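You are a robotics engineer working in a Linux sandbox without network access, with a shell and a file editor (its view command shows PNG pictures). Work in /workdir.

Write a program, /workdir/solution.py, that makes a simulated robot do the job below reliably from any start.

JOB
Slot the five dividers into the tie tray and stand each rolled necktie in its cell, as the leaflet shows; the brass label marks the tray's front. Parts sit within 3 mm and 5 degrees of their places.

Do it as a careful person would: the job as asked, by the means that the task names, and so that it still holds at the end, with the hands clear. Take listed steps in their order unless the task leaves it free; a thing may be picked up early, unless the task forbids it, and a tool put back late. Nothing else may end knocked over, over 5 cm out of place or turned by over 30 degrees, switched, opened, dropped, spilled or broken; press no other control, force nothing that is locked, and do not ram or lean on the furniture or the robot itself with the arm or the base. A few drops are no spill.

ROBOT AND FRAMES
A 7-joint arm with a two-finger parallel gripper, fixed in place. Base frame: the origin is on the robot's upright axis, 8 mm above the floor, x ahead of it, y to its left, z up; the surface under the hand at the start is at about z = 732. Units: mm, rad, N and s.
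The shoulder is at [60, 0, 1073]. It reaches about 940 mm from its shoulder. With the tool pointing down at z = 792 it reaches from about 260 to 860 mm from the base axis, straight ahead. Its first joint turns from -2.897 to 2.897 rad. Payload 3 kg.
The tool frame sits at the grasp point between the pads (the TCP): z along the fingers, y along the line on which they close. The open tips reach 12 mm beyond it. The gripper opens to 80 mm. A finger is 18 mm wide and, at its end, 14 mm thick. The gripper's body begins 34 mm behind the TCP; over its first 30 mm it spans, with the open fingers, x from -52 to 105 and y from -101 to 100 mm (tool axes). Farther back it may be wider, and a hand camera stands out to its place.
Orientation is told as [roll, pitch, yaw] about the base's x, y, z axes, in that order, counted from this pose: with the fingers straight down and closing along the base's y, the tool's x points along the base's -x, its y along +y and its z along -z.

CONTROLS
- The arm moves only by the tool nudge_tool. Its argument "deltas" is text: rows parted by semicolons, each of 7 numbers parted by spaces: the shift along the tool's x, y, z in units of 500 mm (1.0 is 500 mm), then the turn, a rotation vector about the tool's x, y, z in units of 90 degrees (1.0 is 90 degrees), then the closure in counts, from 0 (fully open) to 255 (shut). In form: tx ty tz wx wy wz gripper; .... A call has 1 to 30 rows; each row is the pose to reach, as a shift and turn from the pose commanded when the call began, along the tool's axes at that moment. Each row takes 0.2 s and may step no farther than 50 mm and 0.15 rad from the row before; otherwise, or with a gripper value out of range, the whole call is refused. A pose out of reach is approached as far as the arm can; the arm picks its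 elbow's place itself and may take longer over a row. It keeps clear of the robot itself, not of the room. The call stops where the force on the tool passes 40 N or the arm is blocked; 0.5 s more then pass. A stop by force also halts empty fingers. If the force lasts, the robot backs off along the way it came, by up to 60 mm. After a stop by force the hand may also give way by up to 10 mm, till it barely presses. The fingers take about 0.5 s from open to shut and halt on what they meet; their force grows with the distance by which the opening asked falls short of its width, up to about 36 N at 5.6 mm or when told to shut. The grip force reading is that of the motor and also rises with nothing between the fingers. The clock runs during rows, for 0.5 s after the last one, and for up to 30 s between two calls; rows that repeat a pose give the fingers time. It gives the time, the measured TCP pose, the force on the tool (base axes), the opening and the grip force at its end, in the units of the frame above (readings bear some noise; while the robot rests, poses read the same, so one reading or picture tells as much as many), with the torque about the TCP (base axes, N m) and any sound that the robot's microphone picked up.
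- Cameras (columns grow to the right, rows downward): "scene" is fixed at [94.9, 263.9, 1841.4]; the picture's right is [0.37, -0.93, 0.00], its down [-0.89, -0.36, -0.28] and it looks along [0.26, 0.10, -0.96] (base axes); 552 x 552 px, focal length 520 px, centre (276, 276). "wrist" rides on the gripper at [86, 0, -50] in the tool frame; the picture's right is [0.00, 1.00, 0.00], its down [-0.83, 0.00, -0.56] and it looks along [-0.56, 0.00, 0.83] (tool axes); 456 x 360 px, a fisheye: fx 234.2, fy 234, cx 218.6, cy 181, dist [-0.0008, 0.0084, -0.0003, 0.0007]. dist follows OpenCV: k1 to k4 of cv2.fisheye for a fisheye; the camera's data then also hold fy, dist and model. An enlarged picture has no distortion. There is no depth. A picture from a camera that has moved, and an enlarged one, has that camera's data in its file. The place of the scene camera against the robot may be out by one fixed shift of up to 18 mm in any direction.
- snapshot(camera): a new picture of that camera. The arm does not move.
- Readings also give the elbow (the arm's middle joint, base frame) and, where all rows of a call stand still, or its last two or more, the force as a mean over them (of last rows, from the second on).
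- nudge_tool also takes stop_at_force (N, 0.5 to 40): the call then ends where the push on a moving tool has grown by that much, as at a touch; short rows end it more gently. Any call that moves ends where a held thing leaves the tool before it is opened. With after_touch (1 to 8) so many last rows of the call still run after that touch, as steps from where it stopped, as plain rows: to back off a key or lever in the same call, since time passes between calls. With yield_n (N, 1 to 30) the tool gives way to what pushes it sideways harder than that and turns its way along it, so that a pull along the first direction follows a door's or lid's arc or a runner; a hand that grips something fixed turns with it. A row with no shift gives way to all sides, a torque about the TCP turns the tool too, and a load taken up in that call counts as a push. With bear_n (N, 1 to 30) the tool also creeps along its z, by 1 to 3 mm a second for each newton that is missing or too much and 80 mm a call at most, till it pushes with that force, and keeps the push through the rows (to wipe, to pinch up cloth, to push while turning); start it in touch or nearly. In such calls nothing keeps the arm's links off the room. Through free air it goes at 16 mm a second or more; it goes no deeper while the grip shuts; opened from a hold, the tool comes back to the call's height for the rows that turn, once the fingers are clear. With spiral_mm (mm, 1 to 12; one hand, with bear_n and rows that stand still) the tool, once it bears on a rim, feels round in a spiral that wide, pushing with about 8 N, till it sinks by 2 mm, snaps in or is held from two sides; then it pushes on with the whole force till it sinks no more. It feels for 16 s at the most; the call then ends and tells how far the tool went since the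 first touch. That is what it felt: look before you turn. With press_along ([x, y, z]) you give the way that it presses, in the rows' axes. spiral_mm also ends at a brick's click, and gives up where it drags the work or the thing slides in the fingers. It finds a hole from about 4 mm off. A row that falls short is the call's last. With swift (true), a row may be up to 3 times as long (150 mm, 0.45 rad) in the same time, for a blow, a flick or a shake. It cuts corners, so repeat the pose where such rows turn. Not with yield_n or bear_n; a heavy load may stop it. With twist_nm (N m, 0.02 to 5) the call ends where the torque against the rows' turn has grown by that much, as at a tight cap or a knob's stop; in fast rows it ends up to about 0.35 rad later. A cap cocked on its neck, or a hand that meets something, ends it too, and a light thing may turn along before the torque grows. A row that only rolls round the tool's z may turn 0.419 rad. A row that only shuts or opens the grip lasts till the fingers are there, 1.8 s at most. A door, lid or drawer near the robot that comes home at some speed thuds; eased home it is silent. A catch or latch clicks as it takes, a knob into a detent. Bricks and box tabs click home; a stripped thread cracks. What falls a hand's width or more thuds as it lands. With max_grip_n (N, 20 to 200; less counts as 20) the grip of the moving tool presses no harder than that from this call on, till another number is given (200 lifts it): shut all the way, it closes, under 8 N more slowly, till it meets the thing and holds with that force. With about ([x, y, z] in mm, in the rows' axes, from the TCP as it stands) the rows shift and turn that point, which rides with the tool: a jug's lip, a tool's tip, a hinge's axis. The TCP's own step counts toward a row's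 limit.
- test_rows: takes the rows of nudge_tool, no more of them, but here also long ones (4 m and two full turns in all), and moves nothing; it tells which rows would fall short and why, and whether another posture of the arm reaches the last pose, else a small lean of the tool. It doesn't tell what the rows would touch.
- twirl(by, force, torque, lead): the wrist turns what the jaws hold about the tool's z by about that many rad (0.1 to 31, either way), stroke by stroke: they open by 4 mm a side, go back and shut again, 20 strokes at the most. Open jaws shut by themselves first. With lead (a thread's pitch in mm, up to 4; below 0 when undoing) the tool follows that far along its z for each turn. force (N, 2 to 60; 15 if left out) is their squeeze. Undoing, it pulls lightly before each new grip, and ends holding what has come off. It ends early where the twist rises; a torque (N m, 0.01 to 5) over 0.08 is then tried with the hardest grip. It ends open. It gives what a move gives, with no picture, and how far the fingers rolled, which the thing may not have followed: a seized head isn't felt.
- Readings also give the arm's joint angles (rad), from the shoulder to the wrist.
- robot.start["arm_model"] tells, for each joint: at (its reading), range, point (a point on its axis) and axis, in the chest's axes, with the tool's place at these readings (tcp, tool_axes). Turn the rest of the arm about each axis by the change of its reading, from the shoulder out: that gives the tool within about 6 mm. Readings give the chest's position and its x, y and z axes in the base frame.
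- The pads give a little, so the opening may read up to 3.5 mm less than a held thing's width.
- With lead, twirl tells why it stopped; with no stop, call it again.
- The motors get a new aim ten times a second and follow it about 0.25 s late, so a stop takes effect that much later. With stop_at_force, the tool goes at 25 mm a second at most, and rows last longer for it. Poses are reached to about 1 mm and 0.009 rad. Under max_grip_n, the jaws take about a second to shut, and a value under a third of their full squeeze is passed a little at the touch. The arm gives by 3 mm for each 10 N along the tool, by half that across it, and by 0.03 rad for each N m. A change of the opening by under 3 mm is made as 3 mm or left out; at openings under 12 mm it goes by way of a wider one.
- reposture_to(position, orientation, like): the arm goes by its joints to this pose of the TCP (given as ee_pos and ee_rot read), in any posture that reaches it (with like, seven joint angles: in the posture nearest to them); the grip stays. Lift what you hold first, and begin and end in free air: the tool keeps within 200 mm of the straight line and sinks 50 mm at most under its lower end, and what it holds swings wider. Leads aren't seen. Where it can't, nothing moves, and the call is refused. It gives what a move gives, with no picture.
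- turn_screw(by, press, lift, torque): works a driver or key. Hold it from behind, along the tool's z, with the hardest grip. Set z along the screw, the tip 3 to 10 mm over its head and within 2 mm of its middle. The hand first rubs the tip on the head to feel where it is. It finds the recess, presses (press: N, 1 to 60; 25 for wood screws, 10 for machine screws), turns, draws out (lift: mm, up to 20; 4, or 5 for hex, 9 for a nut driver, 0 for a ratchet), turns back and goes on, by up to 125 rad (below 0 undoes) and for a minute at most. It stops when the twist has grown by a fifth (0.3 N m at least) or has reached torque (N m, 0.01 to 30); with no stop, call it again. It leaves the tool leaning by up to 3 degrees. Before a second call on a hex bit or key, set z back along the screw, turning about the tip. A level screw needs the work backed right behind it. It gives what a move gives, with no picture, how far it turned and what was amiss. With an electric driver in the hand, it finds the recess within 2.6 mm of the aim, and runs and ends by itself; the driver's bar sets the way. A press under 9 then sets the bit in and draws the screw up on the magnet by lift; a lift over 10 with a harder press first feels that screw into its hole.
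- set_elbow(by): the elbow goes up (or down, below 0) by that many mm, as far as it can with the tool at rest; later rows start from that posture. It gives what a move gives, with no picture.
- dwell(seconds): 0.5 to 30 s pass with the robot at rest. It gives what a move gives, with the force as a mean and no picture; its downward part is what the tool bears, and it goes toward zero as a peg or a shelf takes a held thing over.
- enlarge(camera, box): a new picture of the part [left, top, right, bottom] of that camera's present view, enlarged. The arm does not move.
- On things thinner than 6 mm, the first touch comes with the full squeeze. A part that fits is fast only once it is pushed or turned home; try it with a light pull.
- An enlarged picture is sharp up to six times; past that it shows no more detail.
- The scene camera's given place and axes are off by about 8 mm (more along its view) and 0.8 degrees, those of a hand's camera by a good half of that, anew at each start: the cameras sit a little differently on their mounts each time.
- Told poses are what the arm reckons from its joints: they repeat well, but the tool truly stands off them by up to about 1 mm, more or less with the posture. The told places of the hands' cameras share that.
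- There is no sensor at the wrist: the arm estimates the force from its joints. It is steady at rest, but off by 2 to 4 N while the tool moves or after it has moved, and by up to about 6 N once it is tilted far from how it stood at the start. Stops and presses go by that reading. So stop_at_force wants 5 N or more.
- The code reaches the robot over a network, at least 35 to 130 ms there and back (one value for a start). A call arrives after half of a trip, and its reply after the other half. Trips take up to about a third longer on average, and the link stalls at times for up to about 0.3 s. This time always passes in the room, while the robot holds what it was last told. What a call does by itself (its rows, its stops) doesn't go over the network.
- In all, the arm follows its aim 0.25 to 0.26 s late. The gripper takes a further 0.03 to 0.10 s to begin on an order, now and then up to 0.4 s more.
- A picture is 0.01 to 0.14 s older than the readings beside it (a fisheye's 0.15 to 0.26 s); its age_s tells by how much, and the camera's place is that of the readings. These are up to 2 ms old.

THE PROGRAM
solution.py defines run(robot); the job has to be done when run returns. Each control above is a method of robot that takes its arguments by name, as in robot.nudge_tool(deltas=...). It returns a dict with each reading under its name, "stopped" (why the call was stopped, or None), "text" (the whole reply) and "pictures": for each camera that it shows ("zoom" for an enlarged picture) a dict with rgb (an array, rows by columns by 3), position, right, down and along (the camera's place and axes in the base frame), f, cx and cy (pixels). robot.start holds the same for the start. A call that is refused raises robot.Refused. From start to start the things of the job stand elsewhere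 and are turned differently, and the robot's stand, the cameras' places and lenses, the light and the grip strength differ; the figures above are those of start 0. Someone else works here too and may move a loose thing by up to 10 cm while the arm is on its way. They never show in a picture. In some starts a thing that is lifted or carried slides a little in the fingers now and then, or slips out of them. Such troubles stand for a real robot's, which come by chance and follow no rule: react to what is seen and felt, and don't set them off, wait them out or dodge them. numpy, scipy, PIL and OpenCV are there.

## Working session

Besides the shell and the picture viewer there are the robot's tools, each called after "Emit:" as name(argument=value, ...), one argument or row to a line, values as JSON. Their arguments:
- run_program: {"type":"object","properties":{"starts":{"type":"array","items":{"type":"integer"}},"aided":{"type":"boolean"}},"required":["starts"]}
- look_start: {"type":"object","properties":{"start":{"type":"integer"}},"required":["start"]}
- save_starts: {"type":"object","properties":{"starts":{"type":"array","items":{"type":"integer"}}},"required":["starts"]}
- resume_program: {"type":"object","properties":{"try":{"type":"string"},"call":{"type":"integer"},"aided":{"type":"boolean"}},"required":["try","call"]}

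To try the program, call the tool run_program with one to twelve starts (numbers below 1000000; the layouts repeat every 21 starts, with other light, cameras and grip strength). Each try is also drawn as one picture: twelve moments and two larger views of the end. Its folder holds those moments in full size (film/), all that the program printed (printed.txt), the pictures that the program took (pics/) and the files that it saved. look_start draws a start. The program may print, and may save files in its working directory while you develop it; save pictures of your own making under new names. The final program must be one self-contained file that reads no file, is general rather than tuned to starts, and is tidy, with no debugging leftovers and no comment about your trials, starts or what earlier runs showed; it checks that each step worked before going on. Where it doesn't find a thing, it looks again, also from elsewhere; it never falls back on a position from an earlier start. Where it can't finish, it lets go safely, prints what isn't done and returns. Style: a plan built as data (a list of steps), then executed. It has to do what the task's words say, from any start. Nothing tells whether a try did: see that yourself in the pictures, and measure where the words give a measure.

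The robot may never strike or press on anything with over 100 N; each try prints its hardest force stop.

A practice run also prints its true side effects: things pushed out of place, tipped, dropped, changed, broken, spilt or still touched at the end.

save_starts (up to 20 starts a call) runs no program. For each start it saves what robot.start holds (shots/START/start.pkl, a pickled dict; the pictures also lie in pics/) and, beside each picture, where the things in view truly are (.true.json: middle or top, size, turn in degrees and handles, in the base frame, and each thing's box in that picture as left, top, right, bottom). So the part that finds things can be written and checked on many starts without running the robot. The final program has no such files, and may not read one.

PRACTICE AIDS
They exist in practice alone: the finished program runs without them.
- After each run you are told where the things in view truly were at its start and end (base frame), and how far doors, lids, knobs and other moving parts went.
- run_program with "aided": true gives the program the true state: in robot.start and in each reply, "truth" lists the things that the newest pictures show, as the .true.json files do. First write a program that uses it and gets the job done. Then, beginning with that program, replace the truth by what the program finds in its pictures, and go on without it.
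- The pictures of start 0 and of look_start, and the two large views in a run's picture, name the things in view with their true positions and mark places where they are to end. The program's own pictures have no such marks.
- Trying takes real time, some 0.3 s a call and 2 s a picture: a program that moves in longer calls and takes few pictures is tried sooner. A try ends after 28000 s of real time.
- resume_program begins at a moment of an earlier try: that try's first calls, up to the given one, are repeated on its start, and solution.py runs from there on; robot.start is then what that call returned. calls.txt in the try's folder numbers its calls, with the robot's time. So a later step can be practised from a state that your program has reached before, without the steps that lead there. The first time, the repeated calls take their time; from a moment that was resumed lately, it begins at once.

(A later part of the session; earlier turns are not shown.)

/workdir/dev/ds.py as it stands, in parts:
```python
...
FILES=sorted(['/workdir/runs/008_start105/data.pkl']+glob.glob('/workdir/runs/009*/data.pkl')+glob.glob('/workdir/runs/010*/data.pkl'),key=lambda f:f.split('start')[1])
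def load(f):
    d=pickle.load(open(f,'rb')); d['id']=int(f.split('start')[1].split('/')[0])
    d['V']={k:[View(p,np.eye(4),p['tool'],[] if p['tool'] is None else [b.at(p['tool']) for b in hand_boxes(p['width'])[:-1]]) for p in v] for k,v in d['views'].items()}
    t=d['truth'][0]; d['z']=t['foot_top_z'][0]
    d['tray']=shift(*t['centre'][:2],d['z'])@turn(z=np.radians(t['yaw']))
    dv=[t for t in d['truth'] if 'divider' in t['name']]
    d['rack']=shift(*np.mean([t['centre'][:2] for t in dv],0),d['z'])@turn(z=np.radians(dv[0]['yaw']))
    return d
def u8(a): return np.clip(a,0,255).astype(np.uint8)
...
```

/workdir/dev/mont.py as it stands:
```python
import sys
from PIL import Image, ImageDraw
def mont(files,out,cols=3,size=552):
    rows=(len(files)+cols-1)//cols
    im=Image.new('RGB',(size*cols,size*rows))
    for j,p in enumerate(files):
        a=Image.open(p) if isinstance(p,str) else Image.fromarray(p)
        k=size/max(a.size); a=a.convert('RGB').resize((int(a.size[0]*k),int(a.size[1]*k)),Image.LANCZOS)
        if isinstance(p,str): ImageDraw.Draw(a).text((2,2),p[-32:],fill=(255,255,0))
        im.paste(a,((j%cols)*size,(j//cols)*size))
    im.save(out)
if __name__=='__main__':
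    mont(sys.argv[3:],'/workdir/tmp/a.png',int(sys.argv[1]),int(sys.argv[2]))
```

View /workdir/tmp/a.png

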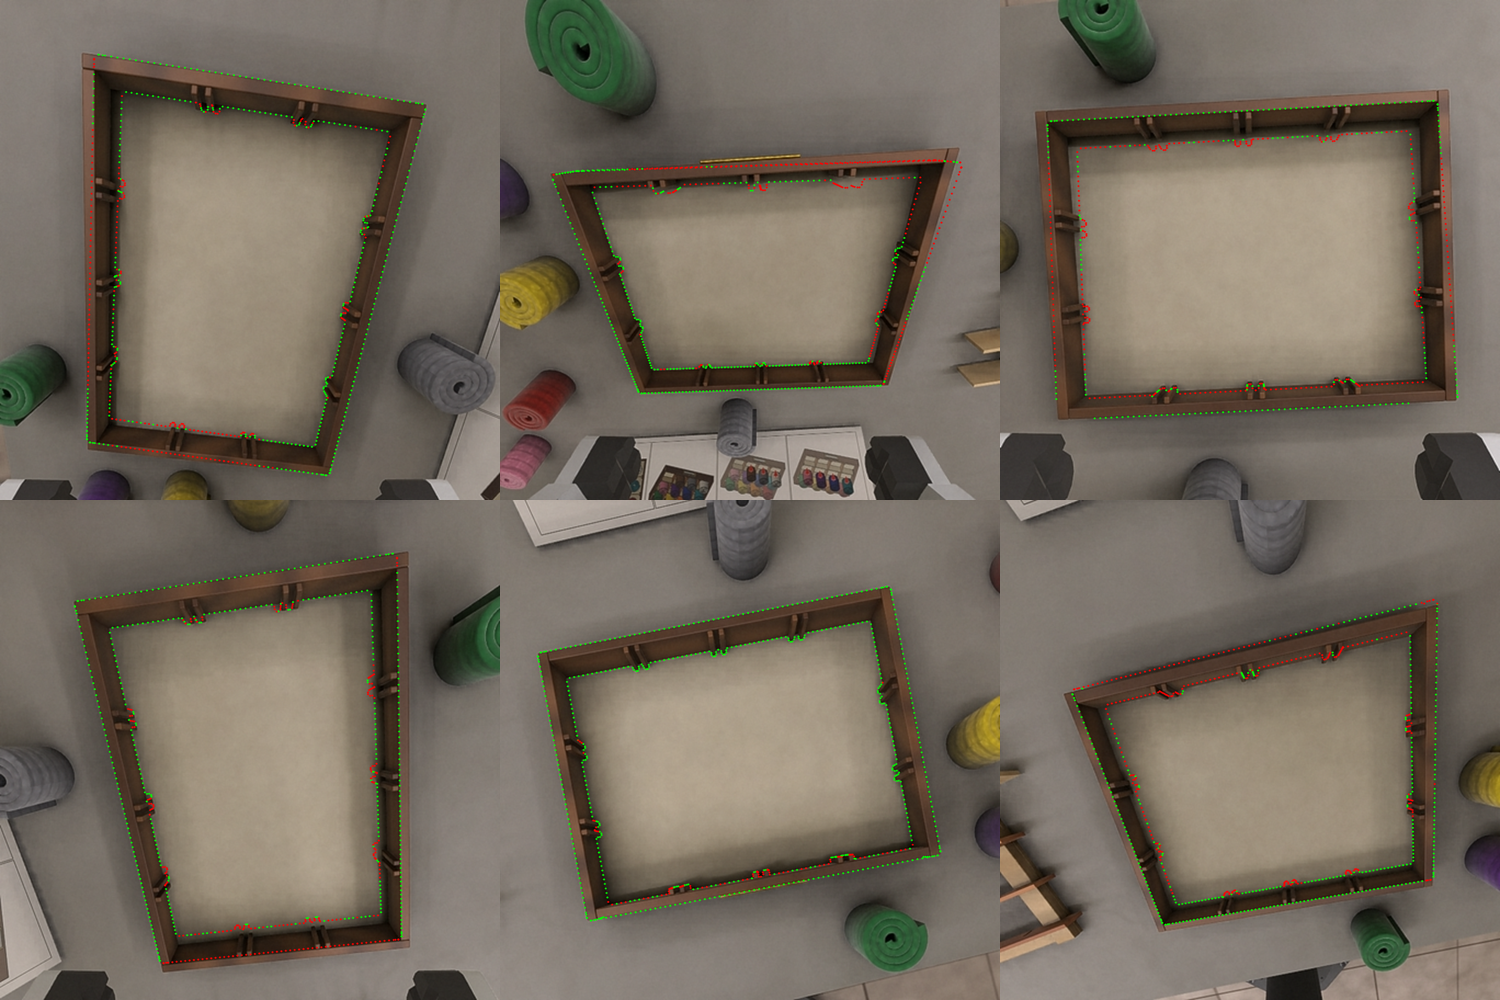

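```bash
cd /workdir && ls && ls dev && wc -l dev/*.py
```

```text
dev
pics
runs
shots
solution.py
start0
tmp
base0.py
collect.py
ds.py
mont.py
p1_geometry.py
p2_parts.py
p3_arm.py
p4_vision.py
   40 dev/base0.py
   48 dev/collect.py
   27 dev/ds.py
   13 dev/mont.py
   95 dev/p1_geometry.py
   26 dev/p2_parts.py
  190 dev/p3_arm.py
  116 dev/p4_vision.py
  555 total
```

```bash
cd /workdir && cat dev/p1_geometry.py dev/p2_parts.py dev/p3_arm.py
```

```text
import itertools

import cv2
import numpy as np
from scipy import ndimage, optimize, spatial
from scipy.spatial.transform import Rotation


class Trouble(Exception):
    """A step did not work out."""


# ---------------------------------------------------------------- geometry (poses are 4 x 4, mm)

def shift(x=0.0, y=0.0, z=0.0):
    pose = np.eye(4)
    pose[:3, 3] = x, y, z
    return pose


def turn(x=0.0, y=0.0, z=0.0):
    pose = np.eye(4)
    pose[:3, :3] = cv2.Rodrigues(np.array([x, y, z], float))[0]
    return pose


def step_pose(step):
    return shift(*step[:3]) @ turn(*step[3:])


def pose_step(pose):
    return np.r_[pose[:3, 3], Rotation.from_matrix(pose[:3, :3]).as_rotvec()]


def inv(pose):
    return np.linalg.inv(pose)


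def apply(pose, points):
    return np.asarray(points, float) @ pose[:3, :3].T + pose[:3, 3]


def yaw_of(pose):
    return np.arctan2(pose[1, 0], pose[0, 0])


def wrap(angle):
    return (angle + np.pi) % (2 * np.pi) - np.pi


def norm(vectors):
    return np.linalg.norm(vectors, axis=-1)


def unit(vectors):
    return vectors / np.maximum(norm(vectors), 1e-9)[..., None]


class Box:
    """A block between two corners of a frame."""

    def __init__(self, low, high, frame=np.eye(4)):
        self.half = np.abs(np.subtract(high, low)) / 2
        self.pose = frame @ shift(*np.add(low, high) / 2)

    def at(self, frame):
        return type(self)(-self.half, self.half, frame @ self.pose)

    def distance(self, points):
        gap = np.abs(apply(inv(self.pose), points)) - self.half
        return norm(np.maximum(gap, 0)) + np.minimum(gap.max(-1), 0)

    def hides(self, eye, points, margin):
        back = inv(self.pose)
        start = apply(back, eye)
        ray = apply(back, points) - start + 1e-9
        one, other = (-self.half - margin - start) / ray, (self.half + margin - start) / ray
        enter, leave = np.minimum(one, other).max(-1), np.maximum(one, other).min(-1)
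        return (enter < leave) & (enter < 1) & (leave > 0)

    def skin(self, spacing):
        axes = [np.linspace(-h, h, int(np.ceil(2 * h / spacing)) + 1) for h in self.half]
        grid = np.stack(np.meshgrid(*axes), -1).reshape(-1, 3)
        return apply(self.pose, grid[(np.abs(grid) > self.half - 1e-6).any(1)])


class Drum(Box):
    """The cylinder about z that fills a block."""

    def distance(self, points):
        local = apply(inv(self.pose), points)
        gap = np.stack([norm(local[..., :2]), np.abs(local[..., 2])], -1) - self.half[1:]
        return norm(np.maximum(gap, 0)) + np.minimum(gap.max(-1), 0)


# ---------------------------------------------------------------- the kit

RIM, FLOOR = 38.0, 6.0                      # heights of the tray's rim and floor over the table
INNER = (134.0, 100.0)                      # half sizes of the tray's inside; its front is at -y
SLOT_GAP = 4.8
CELL = 68.0
DIVIDER_HEIGHT = 32.0
TIE_RADIUS, TIE_HEIGHT = 25.0, 60.0


def tray_boxes():
    boxes = []
    for quarter in range(4):
        side = turn(z=quarter * np.pi / 2)
        near, half = INNER[quarter % 2], INNER[1 - quarter % 2] + 8
        boxes += [Box((near, -half, FLOOR), (near + 8, half, RIM), side),
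                  Box((near + 7, -half, 0), (near + 8, half, FLOOR), side)]
        for slot in ((-34, 34), (-68, 0, 68))[quarter % 2]:
            boxes += [Box((near - 5, slot + way * SLOT_GAP / 2, FLOOR),
                          (near, slot + way * (SLOT_GAP / 2 + 4), RIM), side) for way in (-1, 1)]
    return boxes


TRAY = tray_boxes()


# ---------------------------------------------------------------- the arm and its cameras

SHOULDER = np.array([60.0, 0.0, 1073.0])
DOWN = np.diag([-1.0, 1.0, -1.0, 1.0])      # fingers down, closing along y
SPIN_MIDDLE, SPIN_RANGE = 0.87, 2.5         # the hand's turn against the arm's direction
FULL_OPEN = 80.0


def bearing(point):
    return np.arctan2(point[1] - SHOULDER[1], point[0] - SHOULDER[0])


def to_polar(pose):
    """Bearing, radius, height, lean (two numbers) and spin of a tool pose, seen from the shoulder."""
    angle = bearing(pose[:3, 3])
    local = turn(z=-angle) @ pose @ DOWN
    lean = unit(np.cross([0, 0, 1], local[:3, 2])) * np.arccos(np.clip(local[2, 2], -1, 1))
    spin = SPIN_MIDDLE + wrap(yaw_of(turn(*-lean) @ local) - SPIN_MIDDLE)
    return np.array([angle, norm(pose[:2, 3] - SHOULDER[:2]), pose[2, 3], lean[0], lean[1], spin])


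def from_polar(angle, radius, height, lean_x=0.0, lean_y=0.0, spin=0.0):
    return (shift(*SHOULDER[:2]) @ turn(z=angle) @ shift(radius, 0, height)
            @ turn(lean_x, lean_y) @ turn(z=spin) @ DOWN)


def reach_left(pose):
    """How much farther the wrist could be from the shoulder."""
    offset = pose[:3, 3] - SHOULDER
    along = offset @ pose[:3, 2]
    return 719.0 - np.hypot(along - 207.0, np.sqrt(offset @ offset - along ** 2) - 88.0)


def told_pose(picture):
    pose = shift(*picture["position"])
    axes = np.column_stack([picture["right"], picture["down"], picture["along"]])
    pose[:3, :3] = Rotation.from_matrix(axes).as_matrix()
    return pose


class View:
    """An undistorted picture with the place it was taken from."""

    def __init__(self, picture, correction, tool=None, blinds=()):
        self.rgb = np.asarray(picture["rgb"], np.float32)
        self.told = told_pose(picture)
        self.pose = self.told @ correction
        self.f = picture["f"]
        self.centre = np.array([picture["cx"], picture["cy"]]) - 0.5
        self.tool = tool
        self.blinds = list(blinds)

    @property
    def eye(self):
        return self.pose[:3, 3]

    def project(self, points):
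        local = (points - self.eye) @ self.pose[:3, :3]
        return self.f * local[..., :2] / np.maximum(local[..., 2:], 1e-3) + self.centre

    def inside(self, pixels, border=2):
        return ((pixels > border) & (pixels < len(self.rgb) - 1 - border)).all(-1)

    def sample(self, pixels, image=None):
        grid = np.clip(pixels, -1e4, 1e4).astype(np.float32)
        return cv2.remap(self.rgb if image is None else image, grid[..., 0], grid[..., 1],
                         cv2.INTER_LINEAR, borderMode=cv2.BORDER_REPLICATE)

    def on_level(self, pixels, height):
        flat = (np.asarray(pixels, float) - self.centre) / self.f
        rays = np.concatenate([flat, np.ones_like(flat[..., :1])], -1) @ self.pose[:3, :3].T
        return self.eye + rays * ((height - self.eye[2]) / np.minimum(rays[..., 2:], -0.2))

    def flatten(self, frame, half, cell):
        """The picture laid on the xy plane of a frame: colours, where they are valid, and the points."""
        axis = np.arange(-round(half / cell), round(half / cell) + 1) * cell
        x, y = np.meshgrid(axis, axis)
        points = apply(frame, np.stack([x, y, 0 * x], -1))
        pixels = self.project(points)
        shrink = cell * self.f / norm(frame[:3, 3] - self.eye)
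        image = cv2.GaussianBlur(self.rgb, (0, 0), 0.4 * shrink) if shrink > 1.3 else self.rgb
        return self.sample(pixels, image), self.inside(pixels, 0), points


class Arm:
    """Moves the tool through poses of the base frame and takes pictures."""

    def __init__(self, robot):
        self.robot = robot
        self.reading = robot.start
        self.lenses = robot.start["pictures"]
        self.aim = self.pose
        self.aim_readings = 3
        self.opening = FULL_OPEN
        self.mount = inv(self.pose) @ told_pose(self.lenses["wrist"])
        self.correction = {"scene": np.eye(4), "wrist": np.eye(4)}

    @property
    def pose(self):
        pose = shift(*self.reading["ee_pos"])
        pose[:3, :3] = Rotation.from_euler("xyz", self.reading["ee_rot"]).as_matrix()
        return pose @ DOWN

    @property
    def width(self):
        return self.reading["gripper_width"]

    def rows(self, poses):
        closure = round(255 * (1 - self.opening / FULL_OPEN))
        steps = [pose_step(inv(self.aim) @ pose) / np.repeat([500, np.pi / 2], 3) for pose in poses]
        return "; ".join(" ".join(f"{v:.7f}" for v in step) + f" {closure}" for step in steps)

    def send(self, poses, free=True, **options):
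        """Runs one row per pose; returns why the arm stopped early, or None."""
        for first in range(0, len(poses), 30):
            part = poses[first:first + 30]
            self.reading = self.robot.nudge_tool(deltas=self.rows(part), **options)
            miss = pose_step(inv(part[-1]) @ self.pose)
            short = "short" in self.reading["text"] or norm(miss[:3]) > 8 or norm(miss[3:]) > 0.06
            if self.reading["stopped"] or short:
                self.aim, self.aim_readings = self.pose, 0
                return self.reading["stopped"] or "it fell short"
            self.aim = part[-1]
        if free:
            # Rows count from the commanded pose, which is not told: average it from the readings.
            self.aim_readings = min(self.aim_readings + 1, 12)
            self.aim = self.aim @ step_pose(pose_step(inv(self.aim) @ self.pose) / self.aim_readings)
        return None

    def line(self, *goals, pace=25.0, **options):
        """Straight moves from goal to goal, at pace mm a row."""
        poses, here = [], self.aim
        for goal in goals:
            step = pose_step(inv(here) @ goal)
            count = int(max(norm(step[:3]) / pace, norm(step[3:]) / min(0.12, 0.03 * pace))) + 1
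            poses += [here @ step_pose(step * (i + 1) / count) for i in range(count)]
            here = goal
        return self.send(poses, **options)

    def arc(self, goal):
        """Poses that lead round the shoulder to the goal, starting and ending gently."""
        start, end = to_polar(self.aim), to_polar(goal)
        change = np.abs(end - start)
        length = norm([change[0] * max(start[1], end[1]), change[1], change[2]])
        angle = abs((end - start)[[0, 5]].sum()) + norm(change[3:5]) + change[0] * max(norm(start[3:5]), norm(end[3:5]))
        count = int(max(length / 42, angle / 0.135)) + 3
        speed = np.minimum(np.minimum(np.arange(count), np.arange(count)[::-1]) + 1, 3)
        return [from_polar(*(start + share * (end - start))) for share in np.cumsum(speed) / speed.sum()]

    def swing(self, goal):
        stopped = self.send(self.arc(goal))
        if stopped:
            raise Trouble(f"the arm was stopped on its way ({stopped})")

    def jaws(self, opening):
        self.opening = opening
        self.send([self.aim] * 3, free=False)

    def enlarge(self, camera, low, high):
        size = np.array(self.lenses[camera]["rgb"].shape[1::-1])
        low = np.clip(np.floor(low), 0, size - 8)
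        high = np.clip(np.ceil(high), low + 8, size)
        picture = self.robot.enlarge(camera=camera, box=[int(v) for v in (*low, *high)])["pictures"]["zoom"]
        if camera == "scene":
            return View(picture, self.correction[camera])
        tool = told_pose(picture) @ inv(self.mount)
        return View(picture, self.correction[camera], tool, [box.at(tool) for box in hand_boxes(self.width)[:-1]])

    def look(self, camera, points):
        """An enlarged picture that covers the points."""
        lens = self.lenses[camera]
        place = told_pose(lens) if camera == "scene" else self.pose @ self.mount
        local = apply(inv(place @ self.correction[camera]), points)
        if camera == "scene":
            flat = local[:, :2] / local[:, 2:]
        else:
            flat = unit(local[:, :2]) * np.arctan2(norm(local[:, :2]), local[:, 2])[:, None]
        pixels = flat * lens["f"] + [lens["cx"], lens["cy"]]
        return self.enlarge(camera, pixels.min(0), pixels.max(0))


def hand_boxes(opening):
    """Finger tips, finger roots, body, the block on its back and, last, the camera (tool frame)."""
    gap = opening / 2
    boxes = [Box((-9.5, side * gap, -12), (9.5, side * (gap + 15), 12)) for side in (-1, 1)]
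    boxes += [Box((-11, side * gap, -36), (11, side * (gap + 27), -12)) for side in (-1, 1)]
    return boxes + [Box((-24, -102, -130), (24, 102, -34)), Box((-52, -20, -100), (-24, 20, -55)),
                    Box((65, -20, -110), (107, 20, -32))]
```

```bash
cd /workdir && cat dev/p4_vision.py dev/ds.py dev/collect.py
```

```text
# ---------------------------------------------------------------- fitting outlines to pictures

DARK = np.array([0.2, -0.5, -0.7])          # weights on log colours: the tray against its ground
WARM = np.array([2.0, 0.0, -2.0])           # light wood against its ground


def logs(rgb):
    return np.log(rgb + 25.0)


def outline(boxes, eye, spacing):
    """Points on the boxes' outlines, with the direction along and the direction outward."""
    points, along, out = [], [], []
    for box in boxes:
        local, axes = apply(inv(box.pose), eye), box.pose[:3, :3].T
        for i, one, other in itertools.product(range(3), (-1, 1), (-1, 1)):
            j, k = (i + 1) % 3, (i + 2) % 3
            if (one * local[j] > box.half[j]) == (other * local[k] > box.half[k]) or box.half[i] < 1.5:
                continue
            count = max(int(2 * box.half[i] / spacing), 2)
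            marks = np.linspace(-1, 1, count) * (box.half[i] - min(3, 0.65 * box.half[i]))
            edge = (box.pose[:3, 3] + one * box.half[j] * axes[j] + other * box.half[k] * axes[k]
                    + marks[:, None] * axes[i])
            normal = unit(np.cross(axes[i], edge[0] - eye))
            points.append(edge)
            along += [axes[i]] * count
            out += [normal * np.sign(normal @ (one * axes[j] + other * axes[k]))] * count
    return np.concatenate(points), np.array(along), np.array(out)


def measure_outline(view, boxes, others, reach, tone, spacing):
    """How far outward each clearly visible outline point is seen, and how sure that is."""
    points, along, out = outline(boxes, view.eye, spacing)
    clear = view.inside(view.project(points + reach * out)) & view.inside(view.project(points - reach * out))
    behind = view.eye + 8 * (points + 1.5 * out - view.eye)
    for box in boxes:
        clear &= ~box.hides(view.eye, behind, 0.3)
    for box in [*others, *view.blinds]:
        clear &= ~box.hides(view.eye, behind, 2.5)
    points, along, out = points[clear], along[clear], out[clear]
    if not clear.any():
        return points, out, np.zeros(0), np.zeros(0)
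    pixel = 1 / norm(view.project(points + out) - view.project(points))
    stride = np.maximum(reach, 3 * pixel) / 16
    probes = points[:, None] + (np.arange(-20, 21) * stride[:, None])[..., None] * out[:, None]
    colours = np.mean([view.sample(view.project(probes + side * along[:, None]))
                       for side in (-0.6, -0.3, 0, 0.3, 0.6)], axis=0)
    slope = ndimage.gaussian_filter1d(colours, 1.3, axis=1, order=1) / (colours.mean(1, keepdims=True) + 25)
    strength = (norm(slope) + np.abs(slope @ WARM) if tone is None else -slope @ tone)
    strength *= np.maximum(1, 0.7 * pixel / stride)[:, None]
    rows = np.arange(len(points))
    best = 4 + np.argmax(strength[:, 4:-4] * np.exp(-0.5 * np.linspace(-1, 1, 33) ** 2), axis=1)
    best += np.argmax([strength[rows, best + k] for k in range(-2, 3)], axis=0) - 2
    before, peak, after = (strength[rows, best + k] for k in (-1, 0, 1))
    fine = np.clip(0.5 * (after - before) / np.maximum(2 * peak - before - after, 1e-6), -1, 1)
    return points, out, np.where(peak > 0.025, (best - 20 + fine) * stride, 99.0), np.hypot(0.4 * pixel, 0.04)


def leverage(frame, points, out):
    """How a small step of the frame moves outline points outward."""
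    axes = frame[:3, :3]
    return np.hstack([out @ axes, np.cross(points - frame[:3, 3], out) @ axes])


def fit_outline(views, shape, pose, freedom, others=(), tone=None, reaches=(8, 4, 2, 1.2, 1.2), spacing=4.0):
    """The pose that lays the shape's outline on the pictures, the share of it that fits, and the doubt left."""
    prior = np.diag(1 / np.maximum(freedom, 1e-6) ** 2)
    total = np.zeros(6)
    for reach in reaches:
        boxes = [box.at(pose) for box in shape]
        found = [measure_outline(view, boxes, others, reach, tone, spacing) for view in views]
        points, out, offset, noise = (np.concatenate(part) for part in zip(*found))
        if len(points) < 12:
            return pose, 0.0, np.asarray(freedom)
        slope, step = leverage(pose, points, out), np.zeros(6)
        for scale in (1, 0.6, 0.35, 0.25, 0.25):
            width = np.maximum(scale * reach, 2 * noise)
            weight = 1 / (noise * (1 + ((offset - slope @ step) / width) ** 2)) ** 2
            normal = slope.T @ (slope * weight[:, None]) + prior
            step = np.linalg.solve(normal, slope.T @ (weight * offset) - prior @ total)
        pose, total = pose @ step_pose(step), total + step
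    share = np.mean(np.abs(offset - slope @ step) < 0.3 + 2 * noise)
    return pose, share, np.sqrt(np.diag(inv(normal)))


def calibrate(views, tray):
    """Solves for the tray's pose and the wrist camera's seat from views with different hand poses."""
    correction = np.eye(4)
    arm_error = np.diag(1 / np.repeat([0.3, 0.0007], 3) ** 2)
    prior = np.diag(1 / np.array([50, 50, 50, 1e-6, 1e-6, 1, 4, 4, 4, 0.01, 0.01, 0.01]) ** 2)
    seen = []
    for view in views:
        pose, share, _ = fit_outline([view], TRAY, tray, [10, 10, 10, 0.02, 0.02, 0.05], tone=DARK,
                                     reaches=(12, 8, 4, 2, 1.2, 1.2))
        if share > 0.6:
            points, out, offset, noise = measure_outline(view, [box.at(pose) for box in TRAY], (), 1.2, DARK, 4.0)
            slope = (leverage(view.pose, points, out) / noise[:, None])[np.abs(offset) < 1]
            seen.append((view.told, inv(pose) @ view.pose, inv(inv(slope.T @ slope / 9) + inv(arm_error))))
    if len(seen) < 4:
        raise Trouble("the tray was not seen well enough to calibrate the wrist camera")
    for _ in range(8):
        normal, pull = prior.copy(), -prior @ np.r_[np.zeros(6), pose_step(correction)]
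        misfits = []
        for told, camera, weight in seen:
            def miss(step):
                return pose_step(inv(told @ correction @ step_pose(step[6:])) @ tray @ step_pose(step[:6]) @ camera)
            error = miss(np.zeros(12))
            slope = np.column_stack([(miss(1e-5 * axis) - error) / 1e-5 for axis in np.eye(12)])
            normal += slope.T @ weight @ slope
            pull -= slope.T @ weight @ error
            misfits.append(np.sqrt(error @ weight @ error / 6))
        step = np.linalg.solve(normal, pull)
        tray, correction = tray @ step_pose(step[:6]), correction @ step_pose(step[6:])
    return tray, correction, max(misfits)


import glob,pickle,sys,time
sys.path.insert(0,'/workdir/dev')
from mont import mont
for _f in sorted(glob.glob('/workdir/dev/p[0-9]*.py')): exec(compile(open(_f).read(),_f,'exec'))
FILES=sorted(['/workdir/runs/008_start105/data.pkl']+glob.glob('/workdir/runs/009*/data.pkl')+glob.glob('/workdir/runs/010*/data.pkl'),key=lambda f:f.split('start')[1])
def load(f):
    d=pickle.load(open(f,'rb')); d['id']=int(f.split('start')[1].split('/')[0])
    d['V']={k:[View(p,np.eye(4),p['tool'],[] if p['tool'] is None else [b.at(p['tool']) for b in hand_boxes(p['width'])[:-1]]) for p in v] for k,v in d['views'].items()}
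    t=d['truth'][0]; d['z']=t['foot_top_z'][0]
    d['tray']=shift(*t['centre'][:2],d['z'])@turn(z=np.radians(t['yaw']))
    dv=[t for t in d['truth'] if 'divider' in t['name']]
    d['rack']=shift(*np.mean([t['centre'][:2] for t in dv],0),d['z'])@turn(z=np.radians(dv[0]['yaw']))
    return d
def u8(a): return np.clip(a,0,255).astype(np.uint8)
np.set_printoptions(precision=2,suppress=True,linewidth=200)
def draw(view,boxes,others=(),tone=None,reach=1.5,k=2,spacing=4.):
    im=cv2.resize(u8(view.rgb),None,fx=k,fy=k,interpolation=cv2.INTER_CUBIC)
    p,o,d,n=measure_outline(view,boxes,others,reach,tone,spacing)
    for q,e,s in zip((view.project(p)+.5)*k-.5,d,n):
        cv2.circle(im,tuple(int(x*16) for x in q),20,(0,255,0) if abs(e)<.3+2*s else (255,0,0),-1,cv2.LINE_AA,4)
    return im
def cal(d):
    tray,corr,m=calibrate(d['V']['tray'],d['tray'])
    for k,vs in d['V'].items():
        for v in vs:
            if v.tool is not None: v.pose=v.told@corr
    d['fit']=tray; d['corr']=corr; return m
import pickle, time
def log(*a): print(*a,file=open('log.txt','a'))
def run(robot):
    arm=Arm(robot); T=robot.start['truth']; out={'truth':T,'views':{}, 'mount':arm.mount}
    def keep(k,v):
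        out['views'].setdefault(k,[]).append(dict(rgb=v.rgb.astype(np.uint8),position=v.told[:3,3],right=v.told[:3,0],down=v.told[:3,1],along=v.told[:3,2],f=v.f,cx=v.centre[0]+.5,cy=v.centre[1]+.5,tool=v.tool,width=arm.width))
    def go(g):
        st=arm.send(arm.arc(g),free=False)
        e=pose_step(inv(g)@arm.pose)
        if st: print(st,arm.reading['text'][:300])
        log('@',e[:3].round(1),(e[3:]*1000).round(1),st,'spin',to_polar(g)[5].round(2),arm.reading['joint angles'])
    sc=arm.lenses['scene']; mid=sc['position']+sc['along']*(740-sc['position'][2])/sc['along'][2]
    c=np.array(T[0]['centre']); az=bearing(c); z=c[2]-19
    log('look az',bearing(mid),az, mid)
    go(from_polar(bearing(mid)-1.6,400,1050))
    keep('full',arm.enlarge('scene',[0,0],[552,552]))
    for y in np.linspace(0,552-168,4):
        for x in np.linspace(0,552-168,4):
            keep('tiles',arm.enlarge('scene',[x,y],[x+168,y+168]))
    tray=shift(c[0],c[1],z)@turn(z=np.radians(T[0]['yaw']))
    pts=Box((-160,-125,0),(160,125,38),tray).skin(60)
    keep('trayscene',arm.look('scene',pts))
    go(from_polar(az,430,1050))
    for spin,lean,h in ((-1.4,.25,270),(0,0,230),(0,.55,300),(1.5,.3,270),(3.0,.6,300),(3.0,.15,260)):
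        R=turn(z=az+spin)@turn(y=lean)@DOWN
        d=(R@np.array([-np.sin(.45),0,np.cos(.45),0]))[:3]
        eye=c+[0,0,19]+d*h/d[2]
        g=shift(*(eye-R[:3,:3]@arm.mount[:3,3]))@R
        if spin>2: g=shift(*(-40*np.array([np.cos(az),np.sin(az),-1])))@g
        while reach_left(g)<25: g=shift(*(-10*np.array([np.cos(az),np.sin(az),.3])))@g
        go(g); robot.dwell(seconds=.5); keep('tray',arm.look('wrist',pts))
    dv=[t for t in T if 'divider' in t['name']]; rc=np.mean([t['centre'] for t in dv],0)
    r=norm(rc[:2]-SHOULDER[:2])
    go(from_polar(bearing(rc),min(r-20,700),z+300,0,.2))
    keep('rack',arm.look('wrist',Box((-170,-170,0),(170,170,1),shift(*rc)).skin(100)))
    y=np.radians(dv[0]['yaw']); 
    if abs(wrap(y-bearing(rc)))>np.pi/2: y+=np.pi
    go(shift(*rc)@turn(z=y)@shift(-50,0,170)@DOWN)
    keep('rack',arm.look('wrist',Box((-150,-125,0),(150,125,1),shift(*rc)@turn(z=y)).skin(100)))
    go(from_polar(bearing(rc),500,z+300))
    ties=[t for t in T if 'neck' in t['name']]
    ties=sorted(ties,key=lambda t:norm(np.array(t['centre'][:2])-SHOULDER[:2]))[::2]
    out['ties']=ties
    for t in ties:
        p=np.array(t['centre'])+[0,0,30]
        go(from_polar(bearing(p),min(785,norm(p[:2]-SHOULDER[:2])+30),p[2]+100))
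        keep('tie',arm.look('wrist',Box((-40,-40,0),(40,40,1),shift(*p)@turn(z=bearing(p))).skin(100)))
    pickle.dump(out,open('data.pkl','wb'))
```

```bash
cd /workdir && cat dev/mont.py; cat > tmp/t1.py <<'E'
exec(open('/workdir/dev/ds.py').read())
ims=[]
for f in FILES[:3]:
    d=load(f)
    for v in d['V']['tray'][:3]:
        ims.append(u8(v.rgb))
rows=[np.hstack(ims[i*3:i*3+3]) for i in range(3)]
cv2.imwrite('tmp/a.png',np.vstack(rows)[...,::-1])
E
python3 tmp/t1.py
```

```text
import sys
from PIL import Image, ImageDraw
def mont(files,out,cols=3,size=552):
    rows=(len(files)+cols-1)//cols
    im=Image.new('RGB',(size*cols,size*rows))
    for j,p in enumerate(files):
        a=Image.open(p) if isinstance(p,str) else Image.fromarray(p)
        k=size/max(a.size); a=a.convert('RGB').resize((int(a.size[0]*k),int(a.size[1]*k)),Image.LANCZOS)
        if isinstance(p,str): ImageDraw.Draw(a).text((2,2),p[-32:],fill=(255,255,0))
        im.paste(a,((j%cols)*size,(j//cols)*size))
    im.save(out)
if __name__=='__main__':
    mont(sys.argv[3:],'/workdir/tmp/a.png',int(sys.argv[1]),int(sys.argv[2]))
```

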